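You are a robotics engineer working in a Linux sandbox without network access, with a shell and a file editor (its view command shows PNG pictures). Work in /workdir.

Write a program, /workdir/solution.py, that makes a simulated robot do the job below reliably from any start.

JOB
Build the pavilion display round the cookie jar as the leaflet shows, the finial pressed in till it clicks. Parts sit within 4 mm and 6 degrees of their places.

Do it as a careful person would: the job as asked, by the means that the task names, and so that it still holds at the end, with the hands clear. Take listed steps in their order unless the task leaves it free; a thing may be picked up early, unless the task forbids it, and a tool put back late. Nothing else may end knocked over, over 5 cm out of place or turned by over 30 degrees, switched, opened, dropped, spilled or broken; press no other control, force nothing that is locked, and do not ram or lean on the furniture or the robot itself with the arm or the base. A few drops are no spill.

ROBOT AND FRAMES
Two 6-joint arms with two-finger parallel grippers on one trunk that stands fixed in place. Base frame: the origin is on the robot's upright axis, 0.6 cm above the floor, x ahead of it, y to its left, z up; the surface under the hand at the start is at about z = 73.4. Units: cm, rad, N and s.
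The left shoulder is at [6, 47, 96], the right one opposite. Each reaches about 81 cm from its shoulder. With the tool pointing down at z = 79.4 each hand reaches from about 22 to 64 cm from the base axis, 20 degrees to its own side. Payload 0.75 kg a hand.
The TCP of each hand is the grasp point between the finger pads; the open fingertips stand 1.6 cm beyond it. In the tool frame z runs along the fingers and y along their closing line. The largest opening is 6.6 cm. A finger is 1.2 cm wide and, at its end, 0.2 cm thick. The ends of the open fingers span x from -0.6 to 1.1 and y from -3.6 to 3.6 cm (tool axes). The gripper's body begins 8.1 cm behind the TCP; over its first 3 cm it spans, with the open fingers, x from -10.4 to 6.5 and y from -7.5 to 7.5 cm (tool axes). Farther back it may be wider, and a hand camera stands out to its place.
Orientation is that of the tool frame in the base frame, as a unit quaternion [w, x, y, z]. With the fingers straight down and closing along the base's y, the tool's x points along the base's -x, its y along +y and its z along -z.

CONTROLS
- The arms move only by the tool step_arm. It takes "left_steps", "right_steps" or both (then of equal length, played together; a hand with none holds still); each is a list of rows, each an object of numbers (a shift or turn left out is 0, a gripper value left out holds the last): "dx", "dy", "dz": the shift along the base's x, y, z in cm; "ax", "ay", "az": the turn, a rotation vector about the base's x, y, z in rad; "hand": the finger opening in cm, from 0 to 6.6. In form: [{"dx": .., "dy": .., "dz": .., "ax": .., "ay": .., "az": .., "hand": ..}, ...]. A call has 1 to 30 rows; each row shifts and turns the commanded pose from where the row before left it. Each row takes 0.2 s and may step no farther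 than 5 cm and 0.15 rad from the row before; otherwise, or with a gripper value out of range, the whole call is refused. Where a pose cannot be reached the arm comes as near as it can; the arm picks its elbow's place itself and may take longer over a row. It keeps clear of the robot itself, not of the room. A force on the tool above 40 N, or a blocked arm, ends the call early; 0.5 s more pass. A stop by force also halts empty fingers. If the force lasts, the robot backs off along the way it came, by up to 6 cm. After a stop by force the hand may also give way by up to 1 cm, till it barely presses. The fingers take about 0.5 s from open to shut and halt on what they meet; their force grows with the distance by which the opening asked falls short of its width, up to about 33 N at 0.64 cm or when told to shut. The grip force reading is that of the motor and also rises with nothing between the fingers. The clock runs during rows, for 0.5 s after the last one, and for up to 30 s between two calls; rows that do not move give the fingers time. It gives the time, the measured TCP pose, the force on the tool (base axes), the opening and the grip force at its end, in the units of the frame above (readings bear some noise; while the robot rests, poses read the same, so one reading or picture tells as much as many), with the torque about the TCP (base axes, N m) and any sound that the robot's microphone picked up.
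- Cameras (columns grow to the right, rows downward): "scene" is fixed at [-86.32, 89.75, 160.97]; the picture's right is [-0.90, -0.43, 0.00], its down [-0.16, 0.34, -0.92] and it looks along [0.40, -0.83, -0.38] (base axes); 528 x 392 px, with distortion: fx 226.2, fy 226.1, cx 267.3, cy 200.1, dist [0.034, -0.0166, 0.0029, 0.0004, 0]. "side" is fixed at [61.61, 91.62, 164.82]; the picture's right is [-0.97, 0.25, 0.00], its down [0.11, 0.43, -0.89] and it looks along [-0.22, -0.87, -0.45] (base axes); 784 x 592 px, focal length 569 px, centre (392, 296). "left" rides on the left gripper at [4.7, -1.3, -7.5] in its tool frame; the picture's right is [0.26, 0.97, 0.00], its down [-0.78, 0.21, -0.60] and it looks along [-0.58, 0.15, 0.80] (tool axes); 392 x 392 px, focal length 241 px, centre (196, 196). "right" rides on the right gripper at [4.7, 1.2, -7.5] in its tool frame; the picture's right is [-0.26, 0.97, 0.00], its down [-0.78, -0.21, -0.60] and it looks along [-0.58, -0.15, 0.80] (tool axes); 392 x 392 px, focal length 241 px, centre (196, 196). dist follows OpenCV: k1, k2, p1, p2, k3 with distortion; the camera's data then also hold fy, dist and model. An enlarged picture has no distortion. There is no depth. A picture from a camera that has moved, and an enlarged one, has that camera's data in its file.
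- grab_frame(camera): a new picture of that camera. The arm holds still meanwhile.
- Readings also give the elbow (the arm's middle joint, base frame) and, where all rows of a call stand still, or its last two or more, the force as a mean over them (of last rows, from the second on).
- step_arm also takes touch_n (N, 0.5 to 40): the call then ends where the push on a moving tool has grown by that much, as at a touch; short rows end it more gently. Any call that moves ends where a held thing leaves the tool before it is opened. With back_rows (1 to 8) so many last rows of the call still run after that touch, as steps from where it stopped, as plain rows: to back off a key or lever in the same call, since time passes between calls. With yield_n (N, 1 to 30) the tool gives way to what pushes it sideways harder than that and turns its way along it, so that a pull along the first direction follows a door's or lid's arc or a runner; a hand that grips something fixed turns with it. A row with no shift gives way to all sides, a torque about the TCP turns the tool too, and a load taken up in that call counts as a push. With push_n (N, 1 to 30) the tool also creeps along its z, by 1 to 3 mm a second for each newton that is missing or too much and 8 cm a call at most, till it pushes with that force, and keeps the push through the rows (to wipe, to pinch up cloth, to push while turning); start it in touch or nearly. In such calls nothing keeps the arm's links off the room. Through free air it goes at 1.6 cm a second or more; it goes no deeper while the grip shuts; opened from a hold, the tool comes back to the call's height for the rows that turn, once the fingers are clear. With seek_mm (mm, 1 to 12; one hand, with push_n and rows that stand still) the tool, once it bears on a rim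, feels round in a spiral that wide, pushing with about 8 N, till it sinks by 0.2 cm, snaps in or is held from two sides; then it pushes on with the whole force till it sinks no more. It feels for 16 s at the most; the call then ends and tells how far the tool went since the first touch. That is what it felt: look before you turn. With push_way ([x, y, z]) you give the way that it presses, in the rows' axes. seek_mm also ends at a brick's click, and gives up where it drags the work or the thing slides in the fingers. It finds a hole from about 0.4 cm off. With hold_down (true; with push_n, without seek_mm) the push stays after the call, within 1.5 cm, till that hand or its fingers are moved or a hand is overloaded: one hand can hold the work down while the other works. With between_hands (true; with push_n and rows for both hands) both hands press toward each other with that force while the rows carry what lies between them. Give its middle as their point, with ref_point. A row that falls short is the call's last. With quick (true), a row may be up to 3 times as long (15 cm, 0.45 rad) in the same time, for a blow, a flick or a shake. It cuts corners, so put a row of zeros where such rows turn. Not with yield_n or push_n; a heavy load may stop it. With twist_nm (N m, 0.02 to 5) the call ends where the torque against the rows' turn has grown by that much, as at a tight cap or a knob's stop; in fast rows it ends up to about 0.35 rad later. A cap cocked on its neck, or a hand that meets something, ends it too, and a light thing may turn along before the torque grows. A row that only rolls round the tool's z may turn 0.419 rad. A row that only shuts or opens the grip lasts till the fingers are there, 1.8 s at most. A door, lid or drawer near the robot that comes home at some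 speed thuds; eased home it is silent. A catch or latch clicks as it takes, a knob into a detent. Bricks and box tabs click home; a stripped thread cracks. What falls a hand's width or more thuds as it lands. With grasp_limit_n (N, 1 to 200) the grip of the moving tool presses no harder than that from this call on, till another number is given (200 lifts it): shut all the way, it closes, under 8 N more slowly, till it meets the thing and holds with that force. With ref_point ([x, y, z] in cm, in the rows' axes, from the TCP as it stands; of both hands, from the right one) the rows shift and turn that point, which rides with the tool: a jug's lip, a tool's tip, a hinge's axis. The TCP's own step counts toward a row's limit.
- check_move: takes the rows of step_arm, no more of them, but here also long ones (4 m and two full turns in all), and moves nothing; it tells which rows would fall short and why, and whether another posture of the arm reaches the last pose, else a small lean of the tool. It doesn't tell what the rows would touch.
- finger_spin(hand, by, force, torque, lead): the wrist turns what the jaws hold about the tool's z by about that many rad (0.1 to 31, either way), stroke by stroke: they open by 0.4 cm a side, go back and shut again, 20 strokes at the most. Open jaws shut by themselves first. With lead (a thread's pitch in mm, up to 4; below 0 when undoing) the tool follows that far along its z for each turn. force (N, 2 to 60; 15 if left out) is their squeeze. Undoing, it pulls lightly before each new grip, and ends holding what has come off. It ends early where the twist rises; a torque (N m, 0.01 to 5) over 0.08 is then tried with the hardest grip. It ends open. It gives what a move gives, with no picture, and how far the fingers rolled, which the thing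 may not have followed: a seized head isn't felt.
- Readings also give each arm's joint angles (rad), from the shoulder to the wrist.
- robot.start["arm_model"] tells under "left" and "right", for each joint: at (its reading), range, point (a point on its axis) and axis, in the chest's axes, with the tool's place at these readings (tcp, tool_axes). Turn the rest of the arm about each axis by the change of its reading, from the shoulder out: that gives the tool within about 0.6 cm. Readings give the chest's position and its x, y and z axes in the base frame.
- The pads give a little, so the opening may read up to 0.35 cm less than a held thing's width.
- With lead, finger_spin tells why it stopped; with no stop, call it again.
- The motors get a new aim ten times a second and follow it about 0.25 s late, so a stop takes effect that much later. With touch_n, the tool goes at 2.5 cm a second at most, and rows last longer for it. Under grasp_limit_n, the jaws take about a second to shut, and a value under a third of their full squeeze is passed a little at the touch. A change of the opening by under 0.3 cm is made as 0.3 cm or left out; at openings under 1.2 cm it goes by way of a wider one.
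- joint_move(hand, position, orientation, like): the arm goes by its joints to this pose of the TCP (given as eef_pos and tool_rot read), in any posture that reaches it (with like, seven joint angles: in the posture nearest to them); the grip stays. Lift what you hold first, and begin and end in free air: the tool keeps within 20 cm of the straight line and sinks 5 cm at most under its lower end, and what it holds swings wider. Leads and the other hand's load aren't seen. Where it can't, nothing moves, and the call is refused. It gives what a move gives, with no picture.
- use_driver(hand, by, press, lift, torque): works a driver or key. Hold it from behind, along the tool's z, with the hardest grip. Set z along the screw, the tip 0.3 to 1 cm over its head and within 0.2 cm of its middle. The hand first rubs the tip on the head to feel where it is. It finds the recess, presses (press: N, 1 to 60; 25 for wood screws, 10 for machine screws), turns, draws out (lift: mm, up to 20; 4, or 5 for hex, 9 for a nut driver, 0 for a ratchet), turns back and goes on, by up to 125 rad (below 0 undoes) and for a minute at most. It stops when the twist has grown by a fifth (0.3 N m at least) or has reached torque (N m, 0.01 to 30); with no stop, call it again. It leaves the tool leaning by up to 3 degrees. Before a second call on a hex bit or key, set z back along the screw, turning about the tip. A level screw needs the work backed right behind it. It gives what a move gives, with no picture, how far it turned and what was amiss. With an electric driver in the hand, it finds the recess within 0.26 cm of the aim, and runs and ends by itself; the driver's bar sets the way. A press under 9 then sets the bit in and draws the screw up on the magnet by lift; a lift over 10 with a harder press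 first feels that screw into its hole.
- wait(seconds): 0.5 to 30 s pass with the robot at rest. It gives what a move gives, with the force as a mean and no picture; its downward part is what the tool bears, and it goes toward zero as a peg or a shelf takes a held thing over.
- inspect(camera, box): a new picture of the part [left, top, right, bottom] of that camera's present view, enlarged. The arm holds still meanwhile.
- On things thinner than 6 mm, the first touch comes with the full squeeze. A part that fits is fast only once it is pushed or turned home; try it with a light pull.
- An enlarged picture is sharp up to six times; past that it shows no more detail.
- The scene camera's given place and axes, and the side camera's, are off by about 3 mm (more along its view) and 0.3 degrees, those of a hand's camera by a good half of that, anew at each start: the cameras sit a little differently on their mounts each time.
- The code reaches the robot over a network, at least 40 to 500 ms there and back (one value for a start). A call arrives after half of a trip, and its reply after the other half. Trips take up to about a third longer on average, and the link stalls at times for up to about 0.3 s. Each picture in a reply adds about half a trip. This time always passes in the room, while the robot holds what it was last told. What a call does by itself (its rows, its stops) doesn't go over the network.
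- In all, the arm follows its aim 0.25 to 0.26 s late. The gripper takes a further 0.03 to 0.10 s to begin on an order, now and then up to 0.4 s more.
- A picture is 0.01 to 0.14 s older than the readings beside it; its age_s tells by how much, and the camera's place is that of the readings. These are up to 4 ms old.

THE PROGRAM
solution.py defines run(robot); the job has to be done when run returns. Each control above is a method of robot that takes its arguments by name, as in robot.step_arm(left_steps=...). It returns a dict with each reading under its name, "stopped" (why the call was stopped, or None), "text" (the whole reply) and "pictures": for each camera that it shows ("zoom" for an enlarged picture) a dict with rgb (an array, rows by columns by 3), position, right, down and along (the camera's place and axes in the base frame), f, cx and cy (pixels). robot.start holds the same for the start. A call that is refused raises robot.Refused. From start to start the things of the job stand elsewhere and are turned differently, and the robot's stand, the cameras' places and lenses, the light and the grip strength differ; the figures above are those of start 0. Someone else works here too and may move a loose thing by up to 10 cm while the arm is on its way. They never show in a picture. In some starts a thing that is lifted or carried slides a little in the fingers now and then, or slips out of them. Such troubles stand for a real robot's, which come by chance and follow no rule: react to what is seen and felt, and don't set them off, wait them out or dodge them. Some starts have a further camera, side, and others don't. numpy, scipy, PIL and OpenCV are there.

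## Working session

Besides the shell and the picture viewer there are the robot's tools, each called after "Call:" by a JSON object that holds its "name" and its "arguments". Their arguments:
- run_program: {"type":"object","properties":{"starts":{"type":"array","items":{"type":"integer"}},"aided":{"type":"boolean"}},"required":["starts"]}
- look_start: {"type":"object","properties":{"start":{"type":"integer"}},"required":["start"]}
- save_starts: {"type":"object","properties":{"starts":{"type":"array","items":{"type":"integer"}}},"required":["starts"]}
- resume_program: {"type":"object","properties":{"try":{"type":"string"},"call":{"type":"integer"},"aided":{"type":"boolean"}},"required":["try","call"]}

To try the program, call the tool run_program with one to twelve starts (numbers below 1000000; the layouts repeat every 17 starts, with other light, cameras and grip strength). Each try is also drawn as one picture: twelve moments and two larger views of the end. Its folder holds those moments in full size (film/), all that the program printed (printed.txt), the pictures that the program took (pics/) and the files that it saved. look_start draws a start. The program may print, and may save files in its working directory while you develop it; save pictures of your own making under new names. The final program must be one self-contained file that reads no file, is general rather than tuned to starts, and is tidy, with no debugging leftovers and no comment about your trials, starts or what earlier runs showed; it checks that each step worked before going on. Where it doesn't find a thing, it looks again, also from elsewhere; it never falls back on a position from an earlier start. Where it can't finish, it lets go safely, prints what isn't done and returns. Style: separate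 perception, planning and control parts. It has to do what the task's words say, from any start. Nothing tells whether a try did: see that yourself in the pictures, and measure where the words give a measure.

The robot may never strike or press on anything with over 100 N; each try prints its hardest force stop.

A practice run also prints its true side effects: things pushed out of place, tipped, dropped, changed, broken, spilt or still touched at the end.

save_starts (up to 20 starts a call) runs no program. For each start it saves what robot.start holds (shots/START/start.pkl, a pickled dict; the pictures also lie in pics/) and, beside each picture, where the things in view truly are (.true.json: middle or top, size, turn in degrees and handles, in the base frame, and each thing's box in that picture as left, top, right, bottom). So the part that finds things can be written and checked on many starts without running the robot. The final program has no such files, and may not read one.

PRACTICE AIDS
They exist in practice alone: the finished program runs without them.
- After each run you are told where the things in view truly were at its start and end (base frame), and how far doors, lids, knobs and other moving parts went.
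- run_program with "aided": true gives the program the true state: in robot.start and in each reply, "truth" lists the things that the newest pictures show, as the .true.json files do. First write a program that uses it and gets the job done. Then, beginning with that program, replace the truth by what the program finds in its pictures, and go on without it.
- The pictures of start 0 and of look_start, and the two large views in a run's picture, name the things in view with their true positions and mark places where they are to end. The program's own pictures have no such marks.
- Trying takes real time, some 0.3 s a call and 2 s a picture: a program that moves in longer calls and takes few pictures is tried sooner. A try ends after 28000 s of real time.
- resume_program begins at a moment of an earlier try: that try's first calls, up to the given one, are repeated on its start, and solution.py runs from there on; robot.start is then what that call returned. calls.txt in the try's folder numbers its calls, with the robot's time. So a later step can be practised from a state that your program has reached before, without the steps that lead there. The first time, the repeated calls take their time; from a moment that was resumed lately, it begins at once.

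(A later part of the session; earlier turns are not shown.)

Call:
{"name": "run_program", "arguments": {"starts": [167374,884375,986144,620214,974689,132109,345950,911852,140980,1384,408768,996500]}}

```text
start 167374: the program ran to its end; ended at 1127 s after 860 calls; force stops 0; side effects: none; picture: runs/025_start167374/film.png
truly, at the start (base frame, cm): pavilion plinth middle [55.8, -15.6, 75.9], turned 85.0 degrees; post middle [30.6, 16.4, 83.0], turned -90.0 degrees; post middle [30.6, 11.9, 83.0], turned -90.0 degrees; post middle [30.6, 7.4, 83.0], turned -90.0 degrees; post middle [30.6, 2.9, 83.0], turned -90.0 degrees; cookie jar middle [39.2, -40.5, 77.3], turned -137.0 degrees; long beam middle [34.3, 31.0, 75.3], turned -1.0 degrees; long beam middle [52.6, 14.2, 75.3], turned 107.0 degrees; short beam middle [44.5, 4.5, 75.3], turned 72.0 degrees; short beam middle [68.9, 15.9, 75.3], turned -71.0 degrees; wide roof middle [55.1, -45.0, 77.2], turned 95.0 degrees; steep roof middle [39.3, -26.3, 79.0], turned -80.0 degrees; finial middle [39.9, 20.1, 75.3], turned -62.0 degrees; post holder middle [30.6, 7.4, 75.7], turned -90.0 degrees
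truly, at the end (base frame, cm): pavilion plinth middle [55.8, -15.6, 75.9], turned 85.0 degrees; post middle [49.0, -22.0, 83.4], turned -96.0 degrees; post middle [59.0, -22.8, 83.4], turned -141.0 degrees; post middle [60.2, -8.9, 83.4], turned -139.0 degrees; post middle [50.2, -8.1, 83.4], turned -108.0 degrees; cookie jar middle [54.7, -15.4, 79.3], turned 179.0 degrees; long beam middle [49.7, -15.1, 88.0], turned -95.0 degrees; long beam middle [59.7, -15.8, 88.1], turned 85.0 degrees; short beam middle [55.2, -8.4, 89.6], turned -4.0 degrees; short beam middle [54.0, -22.5, 89.6], turned 175.0 degrees; wide roof middle [54.6, -15.4, 93.1], turned 86.0 degrees; steep roof middle [54.7, -15.5, 98.6], turned -94.0 degrees; finial middle [54.7, -15.5, 104.3], turned -99.0 degrees
The pavilion is built, and the finial has clicked in.

start 884375: the program ran to its end; ended at 992 s after 685 calls; force stops 0; side effects: none; picture: runs/025_start884375/film.png
truly, at the start (base frame, cm): pavilion plinth middle [35.9, -26.2, 75.5], turned -1.0 degrees; post middle [29.7, 7.1, 82.6], turned -91.0 degrees; post middle [29.6, 2.6, 82.6], turned -91.0 degrees; post middle [29.6, -1.9, 82.6], turned -91.0 degrees; post middle [29.5, -6.4, 82.6], turned -91.0 degrees; cookie jar middle [30.0, -47.4, 76.9], turned -59.0 degrees; long beam middle [63.6, -23.4, 74.9], turned -45.0 degrees; long beam middle [66.8, -5.1, 74.9], turned 74.0 degrees; short beam middle [51.2, -9.2, 74.9], turned -138.0 degrees; short beam middle [51.1, 4.2, 74.9], turned 7.0 degrees; wide roof middle [51.8, -57.6, 76.8], turned 54.0 degrees; steep roof middle [29.7, -62.7, 78.6], turned 153.0 degrees; finial middle [52.1, -33.4, 74.9], turned 107.0 degrees; post holder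 middle [29.6, -1.9, 75.3], turned -91.0 degrees
truly, at the end (base frame, cm): pavilion plinth middle [36.0, -26.2, 75.5], turned -1.0 degrees; post middle [28.9, -29.9, 83.0], turned -60.0 degrees; post middle [29.1, -19.9, 83.0], turned -105.0 degrees; post middle [43.1, -20.1, 83.0], turned -137.0 degrees; post middle [42.9, -30.1, 83.0], turned -120.0 degrees; cookie jar middle [35.9, -25.0, 78.9], turned -31.0 degrees; long beam middle [35.9, -30.0, 87.7], turned 179.0 degrees; long beam middle [36.1, -19.9, 87.7], turned 179.0 degrees; short beam middle [43.1, -25.1, 89.3], turned -91.0 degrees; short beam middle [29.1, -24.8, 89.3], turned -91.0 degrees; wide roof middle [36.0, -25.0, 92.8], turned -1.0 degrees; steep roof middle [36.1, -25.0, 98.2], turned 179.0 degrees; finial middle [36.1, -25.0, 104.0], turned 173.0 degrees
The pavilion is built, and the finial has clicked in.

start 986144: the program ran to its end; ended at 1234 s after 820 calls; force stops 0; side effects: none; picture: runs/025_start986144/film.png
truly, at the start (base frame, cm): pavilion plinth middle [51.6, -10.4, 75.9], turned 83.0 degrees; post middle [30.3, 31.1, 83.0], turned -85.0 degrees; post middle [30.7, 26.6, 83.0], turned -85.0 degrees; post middle [31.0, 22.1, 83.0], turned -85.0 degrees; post middle [31.4, 17.6, 83.0], turned -85.0 degrees; cookie jar middle [36.0, -24.7, 77.3], turned 65.0 degrees; long beam middle [49.1, 5.1, 75.3], turned -175.0 degrees; long beam middle [45.0, 17.9, 75.3], turned -104.0 degrees; short beam middle [40.9, 37.0, 75.3], turned 44.0 degrees; short beam middle [68.1, 17.4, 75.3], turned 27.0 degrees; wide roof middle [54.6, -37.9, 77.2], turned -74.0 degrees; steep roof middle [37.8, -36.1, 79.0], turned 98.0 degrees; finial middle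 [61.8, 9.7, 75.3], turned 160.0 degrees; post holder middle [31.0, 22.1, 75.7], turned -85.0 degrees
truly, at the end (base frame, cm): pavilion plinth middle [51.6, -10.3, 75.9], turned 83.0 degrees; post middle [46.4, -2.6, 83.4], turned -53.0 degrees; post middle [44.6, -16.5, 83.4], turned 38.0 degrees; post middle [54.5, -17.8, 83.4], turned 174.0 degrees; post middle [56.3, -3.9, 83.4], turned -98.0 degrees; cookie jar middle [50.4, -10.1, 79.3], turned 66.0 degrees; long beam middle [55.4, -10.8, 88.1], turned -98.0 degrees; long beam middle [45.5, -9.5, 88.1], turned -98.0 degrees; short beam middle [49.6, -17.1, 89.6], turned 173.0 degrees; short beam middle [51.3, -3.2, 89.6], turned -7.0 degrees; wide roof middle [50.4, -10.2, 93.1], turned 83.0 degrees; steep roof middle [50.4, -10.2, 98.6], turned -97.0 degrees; finial middle [50.4, -10.2, 104.4], turned -88.0 degrees; post holder middle [31.0, 22.1, 75.7], turned -85.0 degrees
The pavilion is built, and the finial has clicked in.

start 620214: the program ran to its end; ended at 1340 s after 1144 calls; force stops 0; side effects: none; picture: runs/025_start620214/film.png
truly, at the start (base frame, cm): pavilion plinth middle [50.3, -6.2, 75.0], turned -91.0 degrees; post middle [39.0, 28.4, 82.1], turned -95.0 degrees; post middle [38.7, 24.0, 82.1], turned -95.0 degrees; post middle [38.3, 19.5, 82.1], turned -95.0 degrees; post middle [37.9, 15.0, 82.1], turned -95.0 degrees; cookie jar middle [50.5, -24.2, 76.4], turned 38.0 degrees; long beam middle [36.4, -8.9, 74.4], turned 83.0 degrees; long beam middle [60.3, 11.8, 74.4], turned -29.0 degrees; short beam middle [67.9, -11.4, 74.4], turned -65.0 degrees; short beam middle [59.4, 26.5, 74.4], turned -108.0 degrees; wide roof middle [55.8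, -50.2, 76.3], turned -47.0 degrees; steep roof middle [35.0, -39.2, 78.1], turned -115.0 degrees; finial middle [31.4, -11.5, 74.4], turned -71.0 degrees; post holder middle [38.3, 19.5, 74.8], turned -95.0 degrees
truly, at the end (base frame, cm): pavilion plinth middle [50.3, -6.2, 75.0], turned -92.0 degrees; post middle [46.3, -13.1, 82.5], turned 26.0 degrees; post middle [56.7, 0.6, 82.5], turned -45.0 degrees; post middle [46.7, 0.9, 82.5], turned -76.0 degrees; post middle [56.3, -13.4, 82.5], turned -94.0 degrees; cookie jar middle [51.6, -6.2, 78.4], turned 18.0 degrees; long beam middle [56.5, -6.3, 87.2], turned 89.0 degrees; long beam middle [46.5, -6.0, 87.2], turned -91.0 degrees; short beam middle [51.3, -13.2, 88.8], turned 179.0 degrees; short beam middle [51.7, 0.8, 88.8], turned -1.0 degrees; wide roof middle [51.5, -6.3, 92.3], turned 88.0 degrees; steep roof middle [51.4, -6.3, 97.7], turned 89.0 degrees; finial middle [51.4, -6.3, 103.5], turned -84.0 degrees
The pavilion is built, and the finial has clicked in.

start 974689: the program ran to its end; ended at 1086 s after 724 calls; force stops 0; side effects: none; picture: runs/025_start974689/film.png
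truly, at the start (base frame, cm): pavilion plinth middle [40.9, -27.7, 75.5], turned 179.0 degrees; post middle [31.7, 5.0, 82.6], turned -92.0 degrees; post middle [31.5, 0.5, 82.6], turned -92.0 degrees; post middle [31.4, -4.0, 82.6], turned -92.0 degrees; post middle [31.2, -8.5, 82.6], turned -92.0 degrees; cookie jar middle [30.2, -43.4, 76.9], turned -53.0 degrees; long beam middle [68.0, -31.4, 74.9], turned 22.0 degrees; long beam middle [45.5, 8.3, 74.9], turned -92.0 degrees; short beam middle [26.9, -25.5, 74.9], turned 83.0 degrees; short beam middle [60.1, -13.2, 74.9], turned 141.0 degrees; wide roof middle [49.1, -64.8, 76.8], turned 96.0 degrees; steep roof middle [26.4, -67.9, 78.6], turned -135.0 degrees; finial middle [54.6, 12.9, 74.9], turned -159.0 degrees; post holder middle [31.4, -4.0, 75.3], turned -92.0 degrees
truly, at the end (base frame, cm): pavilion plinth middle [41.0, -27.7, 75.5], turned 179.0 degrees; post middle [33.9, -33.8, 83.0], turned -121.0 degrees; post middle [34.0, -23.8, 83.0], turned -104.0 degrees; post middle [48.1, -24.0, 83.0], turned -137.0 degrees; post middle [47.9, -34.1, 83.0], turned -135.0 degrees; cookie jar middle [41.0, -28.9, 78.9], turned -37.0 degrees; long beam middle [41.1, -23.9, 87.7], turned -1.0 degrees; long beam middle [40.9, -33.9, 87.7], turned -1.0 degrees; short beam middle [48.0, -29.1, 89.3], turned 89.0 degrees; short beam middle [34.0, -28.8, 89.3], turned 89.0 degrees; wide roof middle [40.9, -29.0, 92.8], turned 179.0 degrees; steep roof middle [40.9, -29.0, 98.2], turned -1.0 degrees; finial middle [40.9, -29.0, 104.0], turned -133.0 degrees
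The pavilion is built, and the finial has clicked in.

start 132109: the program ran to its end; ended at 1275 s after 842 calls; force stops 0; side effects: none; picture: runs/025_start132109/film.png
truly, at the start (base frame, cm): pavilion plinth middle [65.4, -13.4, 75.7], turned 103.0 degrees; post middle [31.8, 22.7, 82.8], turned -85.0 degrees; post middle [32.2, 18.2, 82.8], turned -85.0 degrees; post middle [32.6, 13.7, 82.8], turned -85.0 degrees; post middle [33.0, 9.3, 82.8], turned -85.0 degrees; cookie jar middle [46.2, -35.4, 77.1], turned -149.0 degrees; long beam middle [49.3, -4.8, 75.1], turned 107.0 degrees; long beam middle [45.0, 16.4, 75.1], turned 141.0 degrees; short beam middle [67.9, 11.8, 75.1], turned -153.0 degrees; short beam middle [34.8, -12.8, 75.1], turned 45.0 degrees; wide roof middle [47.1, -53.4, 77.0], turned -171.0 degrees; steep roof middle [47.5, -20.6, 78.8], turned 82.0 degrees; finial middle [34.5, -28.2, 75.1], turned 166.0 degrees; post holder middle [32.6, 13.7, 75.5], turned -85.0 degrees
truly, at the end (base frame, cm): pavilion plinth middle [53.3, -18.9, 75.7], turned 99.0 degrees; post middle [46.1, -13.0, 83.2], turned -20.0 degrees; post middle [48.2, -26.8, 83.2], turned 175.0 degrees; post middle [58.1, -25.2, 83.2], turned -95.0 degrees; post middle [55.9, -11.4, 83.2], turned -110.0 degrees; cookie jar middle [52.2, -19.1, 79.1], turned -123.0 degrees; long beam middle [47.1, -19.8, 87.9], turned -81.0 degrees; long beam middle [57.0, -18.3, 87.9], turned 99.0 degrees; short beam middle [53.2, -25.9, 89.4], turned 9.0 degrees; short beam middle [51.0, -12.1, 89.4], turned 9.0 degrees; wide roof middle [52.2, -19.1, 92.9], turned 99.0 degrees; steep roof middle [52.2, -19.1, 98.4], turned -81.0 degrees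; finial middle [52.2, -19.1, 104.2], turned -82.0 degrees
The pavilion is built, and the finial has clicked in.

start 345950: the program ran to its end; ended at 1812 s after 1040 calls; force stops 0; side effects: none; picture: runs/025_start345950/film.png
truly, at the start (base frame, cm): pavilion plinth middle [15.3, -65.7, 75.8], turned 131.0 degrees; post middle [33.5, -16.8, 82.9], turned -134.0 degrees; post middle [30.4, -20.0, 82.9], turned -134.0 degrees; post middle [27.2, -23.3, 82.9], turned -134.0 degrees; post middle [24.1, -26.5, 82.9], turned -134.0 degrees; long beam middle [27.9, -48.1, 75.2], turned -170.0 degrees; long beam middle [45.4, -39.1, 75.2], turned 23.0 degrees; short beam middle [39.7, -61.8, 75.2], turned 82.0 degrees; wide roof middle [-7.1, -83.7, 77.1], turned 66.0 degrees; steep roof middle [-24.5, -78.1, 77.1], turned -116.0 degrees; finial middle [46.2, -35.3, 75.2], turned -170.0 degrees; post holder middle [27.2, -23.3, 75.6], turned -134.0 degrees
truly, at the end (base frame, cm): pavilion plinth middle [15.3, -65.7, 75.8], turned 131.0 degrees; post middle [33.5, -16.8, 82.9], turned -134.0 degrees; post middle [30.4, -20.0, 82.9], turned -134.0 degrees; post middle [27.2, -23.3, 82.9], turned -134.0 degrees; post middle [24.1, -26.5, 82.9], turned -134.0 degrees; long beam middle [27.9, -48.1, 75.2], turned -170.0 degrees; long beam middle [45.4, -39.1, 75.2], turned 23.0 degrees; short beam middle [39.7, -61.8, 75.2], turned 82.0 degrees; wide roof middle [-7.1, -83.7, 77.1], turned 66.0 degrees; steep roof middle [-24.5, -78.1, 77.1], turned -116.0 degrees; finial middle [46.2, -35.3, 75.2], turned -170.0 degrees; post holder middle [27.2, -23.3, 75.6], turned -134.0 degrees
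Stopped, because the plinth cannot be found. Not done: cookie jar, post, post, post, post, long beam, long beam, short beam, short beam, wide roof, steep roof, finial, the click.

start 911852: the program ran to its end; ended at 1200 s after 728 calls; force stops 0; side effects: none; picture: runs/025_start911852/film.png
truly, at the start (base frame, cm): pavilion plinth middle [39.5, -7.7, 76.1], turned 3.0 degrees; post middle [28.7, 29.8, 83.3], turned -84.0 degrees; post middle [29.1, 25.3, 83.3], turned -84.0 degrees; post middle [29.6, 20.8, 83.3], turned -84.0 degrees; post middle [30.0, 16.3, 83.3], turned -84.0 degrees; cookie jar middle [52.8, -23.0, 77.6], turned 50.0 degrees; long beam middle [58.0, 13.6, 75.5], turned -169.0 degrees; long beam middle [31.5, 37.9, 75.5], turned -3.0 degrees; short beam middle [44.1, 25.8, 75.5], turned -52.0 degrees; short beam middle [59.7, 7.9, 75.5], turned -4.0 degrees; wide roof middle [62.1, -38.4, 77.4], turned 101.0 degrees; steep roof middle [42.0, -38.2, 79.3], turned 82.0 degrees; finial middle [37.5, 20.3, 75.5], turned -98.0 degrees; post holder middle [29.6, 20.8, 75.9], turned -84.0 degrees
truly, at the end (base frame, cm): pavilion plinth middle [39.5, -7.7, 76.1], turned 3.0 degrees; post middle [46.2, -1.2, 83.7], turned -43.0 degrees; post middle [32.1, -1.9, 83.7], turned -88.0 degrees; post middle [32.7, -12.0, 83.7], turned -42.0 degrees; post middle [46.7, -11.1, 83.7], turned -144.0 degrees; cookie jar middle [39.4, -6.6, 79.6], turned 75.0 degrees; long beam middle [39.1, -1.5, 88.3], turned -177.0 degrees; short beam middle [46.4, -6.2, 89.9], turned -88.0 degrees; wide roof middle [39.5, -6.6, 93.4], turned -177.0 degrees; steep roof middle [39.4, -6.6, 98.8], turned 3.0 degrees; finial middle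 [39.4, -6.6, 104.6], turned 144.0 degrees; post holder middle [29.5, 20.8, 75.9], turned -84.0 degrees
The pavilion is built, and the finial has clicked in.

start 140980: the program ran to its end; ended at 1385 s after 833 calls; force stops 0; side effects: none; picture: runs/025_start140980/film.png
truly, at the start (base frame, cm): pavilion plinth middle [44.0, -13.3, 75.3], turned 4.0 degrees; post middle [33.2, 25.9, 82.5], turned -82.0 degrees; post middle [33.9, 21.4, 82.5], turned -82.0 degrees; post middle [34.5, 17.0, 82.5], turned -82.0 degrees; post middle [35.2, 12.5, 82.5], turned -82.0 degrees; cookie jar middle [61.6, -14.0, 76.8], turned -99.0 degrees; long beam middle [59.2, 13.1, 74.7], turned 166.0 degrees; long beam middle [44.9, 30.9, 74.7], turned 135.0 degrees; short beam middle [56.2, 29.2, 74.7], turned -57.0 degrees; short beam middle [54.5, 3.9, 74.7], turned 23.0 degrees; wide roof middle [60.1, -40.9, 76.6], turned 108.0 degrees; steep roof middle [40.7, -39.4, 78.5], turned -103.0 degrees; finial middle [38.6, 16.4, 74.7], turned -87.0 degrees; post holder middle [34.5, 17.0, 75.1], turned -82.0 degrees
truly, at the end (base frame, cm): pavilion plinth middle [44.0, -13.3, 75.3], turned 4.0 degrees; post middle [36.7, -7.6, 82.9], turned -43.0 degrees; post middle [37.2, -17.6, 82.9], turned 3.0 degrees; post middle [51.2, -16.7, 82.9], turned -57.0 degrees; post middle [50.6, -6.7, 82.9], turned -70.0 degrees; cookie jar middle [44.0, -12.1, 78.8], turned -125.0 degrees; long beam middle [44.2, -17.1, 87.5], turned -177.0 degrees; long beam middle [43.7, -7.2, 87.5], turned 4.0 degrees; short beam middle [37.0, -12.7, 89.1], turned -87.0 degrees; short beam middle [50.9, -11.7, 89.1], turned 93.0 degrees; wide roof middle [43.9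, -12.2, 92.6], turned -176.0 degrees; steep roof middle [43.9, -12.2, 98.0], turned -176.0 degrees; finial middle [43.9, -12.2, 103.8], turned 28.0 degrees
The pavilion is built, and the finial has clicked in.

start 1384: the program ran to its end; ended at 1270 s after 872 calls; force stops 0; side effects: none; picture: runs/025_start1384/film.png
truly, at the start (base frame, cm): pavilion plinth middle [47.1, -12.7, 75.0], turned -178.0 degrees; post middle [28.3, 19.2, 82.2], turned -68.0 degrees; post middle [30.0, 15.0, 82.2], turned -68.0 degrees; post middle [31.6, 10.9, 82.2], turned -68.0 degrees; post middle [33.3, 6.7, 82.2], turned -68.0 degrees; long beam middle [39.9, 16.2, 74.4], turned 93.0 degrees; long beam middle [46.6, 12.6, 74.4], turned -81.0 degrees; short beam middle [63.7, -0.1, 74.4], turned 65.0 degrees; short beam middle [66.1, 15.9, 74.4], turned 38.0 degrees; wide roof middle [56.0, -56.9, 76.3], turned 105.0 degrees; steep roof middle [45.3, -36.1, 78.2], turned 162.0 degrees; finial middle [42.4, 22.9, 74.4], turned -55.0 degrees; post holder middle [31.6, 10.9, 74.8], turned -68.0 degrees
truly, at the end (base frame, cm): pavilion plinth middle [47.1, -12.7, 75.0], turned -178.0 degrees; post middle [40.3, -19.2, 82.6], turned -144.0 degrees; cookie jar middle [47.2, -13.9, 78.5], turned 149.0 degrees; long beam middle [47.3, -18.9, 87.2], turned 2.0 degrees; long beam middle [46.9, -8.9, 87.2], turned -178.0 degrees; short beam middle [54.1, -13.6, 88.8], turned 92.0 degrees; short beam middle [40.1, -14.2, 88.8], turned -88.0 degrees; wide roof middle [47.1, -13.9, 92.3], turned -178.0 degrees; steep roof middle [47.0, -13.9, 97.8], turned -178.0 degrees; finial middle [47.0, -13.9, 103.5], turned -52.0 degrees
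The pavilion is built, and the finial has clicked in.

start 408768: the program ran to its end; ended at 1254 s after 783 calls; force stops 0; side effects: none; picture: runs/025_start408768/film.png
truly, at the start (base frame, cm): pavilion plinth middle [50.3, -6.2, 76.0], turned -91.0 degrees; post middle [39.0, 28.4, 83.2], turned -95.0 degrees; post middle [38.7, 24.0, 83.2], turned -95.0 degrees; post middle [38.3, 19.5, 83.2], turned -95.0 degrees; post middle [37.9, 15.0, 83.2], turned -95.0 degrees; cookie jar middle [50.5, -24.2, 77.5], turned 38.0 degrees; long beam middle [36.4, -8.9, 75.4], turned 83.0 degrees; long beam middle [60.3, 11.8, 75.4], turned -29.0 degrees; short beam middle [67.9, -11.4, 75.4], turned -65.0 degrees; short beam middle [59.4, 26.5, 75.4], turned -108.0 degrees; wide roof middle [55.8, -50.2, 77.3], turned -47.0 degrees; steep roof middle [35.0, -39.2, 79.2], turned -115.0 degrees; finial middle [31.4, -11.5, 75.4], turned -71.0 degrees; post holder middle [38.3, 19.5, 75.8], turned -95.0 degrees
truly, at the end (base frame, cm): pavilion plinth middle [50.3, -6.2, 76.0], turned -92.0 degrees; post middle [56.7, 0.6, 83.6], turned -44.0 degrees; post middle [46.7, 0.9, 83.6], turned -79.0 degrees; post middle [56.3, -13.4, 83.6], turned -168.0 degrees; wide roof middle [51.4, -6.3, 93.3], turned 88.0 degrees; steep roof middle [51.4, -6.3, 98.8], turned 88.0 degrees; finial middle [51.4, -6.3, 104.5], turned -82.0 degrees
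The pavilion is built, and the finial has clicked in.

start 996500: the program ran to its end; ended at 1090 s after 796 calls; force stops 0; side effects: none; picture: runs/025_start996500/film.png
truly, at the start (base frame, cm): pavilion plinth middle [41.4, -17.7, 76.1], turned 179.0 degrees; post middle [32.1, 15.0, 83.2], turned -92.0 degrees; post middle [32.0, 10.5, 83.2], turned -92.0 degrees; post middle [31.8, 6.0, 83.2], turned -92.0 degrees; post middle [31.7, 1.5, 83.2], turned -92.0 degrees; cookie jar middle [30.6, -33.5, 77.5], turned -53.0 degrees; long beam middle [68.4, -21.4, 75.5], turned 22.0 degrees; long beam middle [46.0, 18.3, 75.5], turned -92.0 degrees; short beam middle [60.6, -3.2, 75.5], turned 141.0 degrees; wide roof middle [49.6, -54.8, 77.4], turned 96.0 degrees; steep roof middle [26.9, -58.0, 79.2], turned -135.0 degrees; finial middle [55.0, 22.9, 75.5], turned -159.0 degrees; post holder middle [31.8, 6.0, 75.9], turned -92.0 degrees
truly, at the end (base frame, cm): pavilion plinth middle [41.4, -17.7, 76.1], turned 179.0 degrees; post middle [34.3, -23.8, 83.6], turned -77.0 degrees; post middle [34.5, -13.8, 83.6], turned -81.0 degrees; post middle [48.3, -24.1, 83.6], turned -118.0 degrees; post middle [48.5, -14.1, 83.6], turned -103.0 degrees; cookie jar middle [41.3, -19.0, 79.5], turned -34.0 degrees; long beam middle [41.5, -13.9, 88.3], turned -1.0 degrees; long beam middle [41.3, -23.9, 88.3], turned 179.0 degrees; wide roof middle [41.4, -19.0, 93.3], turned 179.0 degrees; steep roof middle [41.3, -19.0, 98.8], turned 179.0 degrees; finial middle [41.3, -19.0, 104.6], turned -112.0 degrees
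The pavilion is built, and the finial has clicked in.
```

View /workdir/runs/025_start345950/film.png

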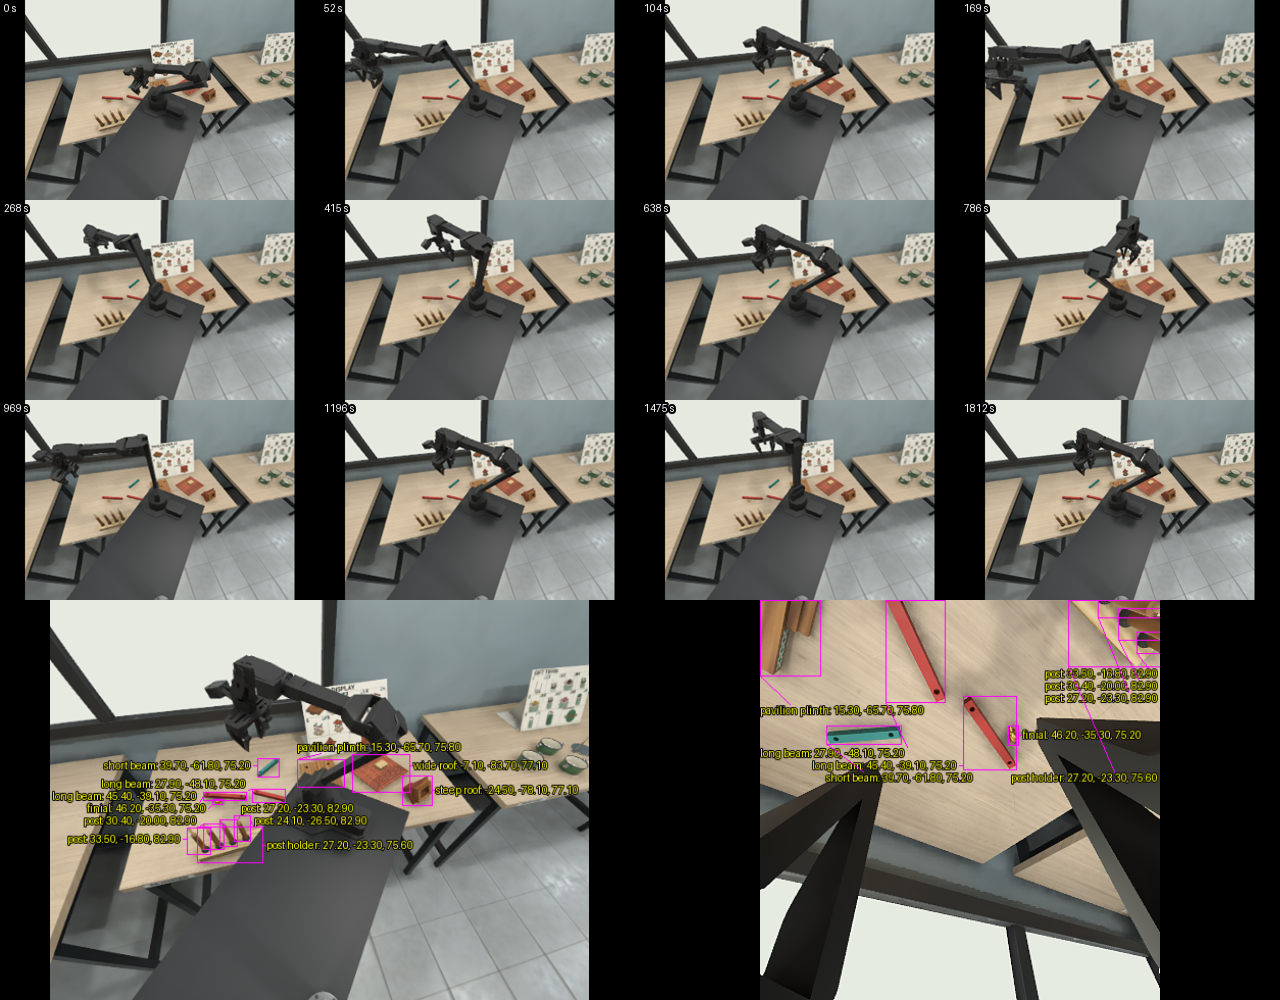

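```bash
cd /workdir; for r in runs/025_*; do n=${r##*start}; echo $n $((n%17)) $(grep -c joint_move $r/calls.txt) $(wc -l < $r/calls.txt); done; ls runs/025_start345950 runs/025_start345950/film; head -5 runs/025_start620214/calls.txt
```

```text
132109 2 4 842
1384 7 7 872
140980 16 6 833
167374 9 4 860
345950 0 366 1040
408768 3 6 783
620214 3 9 1144
884375 1 3 685
911852 6 2 728
974689 11 3 724
986144 8 4 820
996500 11 2 796
runs/025_start345950:
calls.txt
film
film.png
pics
printed.txt
solution.py

runs/025_start345950/film:
00_0s.png
01_52s.png
02_104s.png
03_169s.png
04_268s.png
05_415s.png
06_638s.png
07_786s.png
08_969s.png
09_1196s.png
10_1475s.png
11_1812s.png
1 0.8 s joint_move
2 2.3 s step_arm
3 3.1 s joint_move
4 4.9 s step_arm
5 7.8 s step_arm
```

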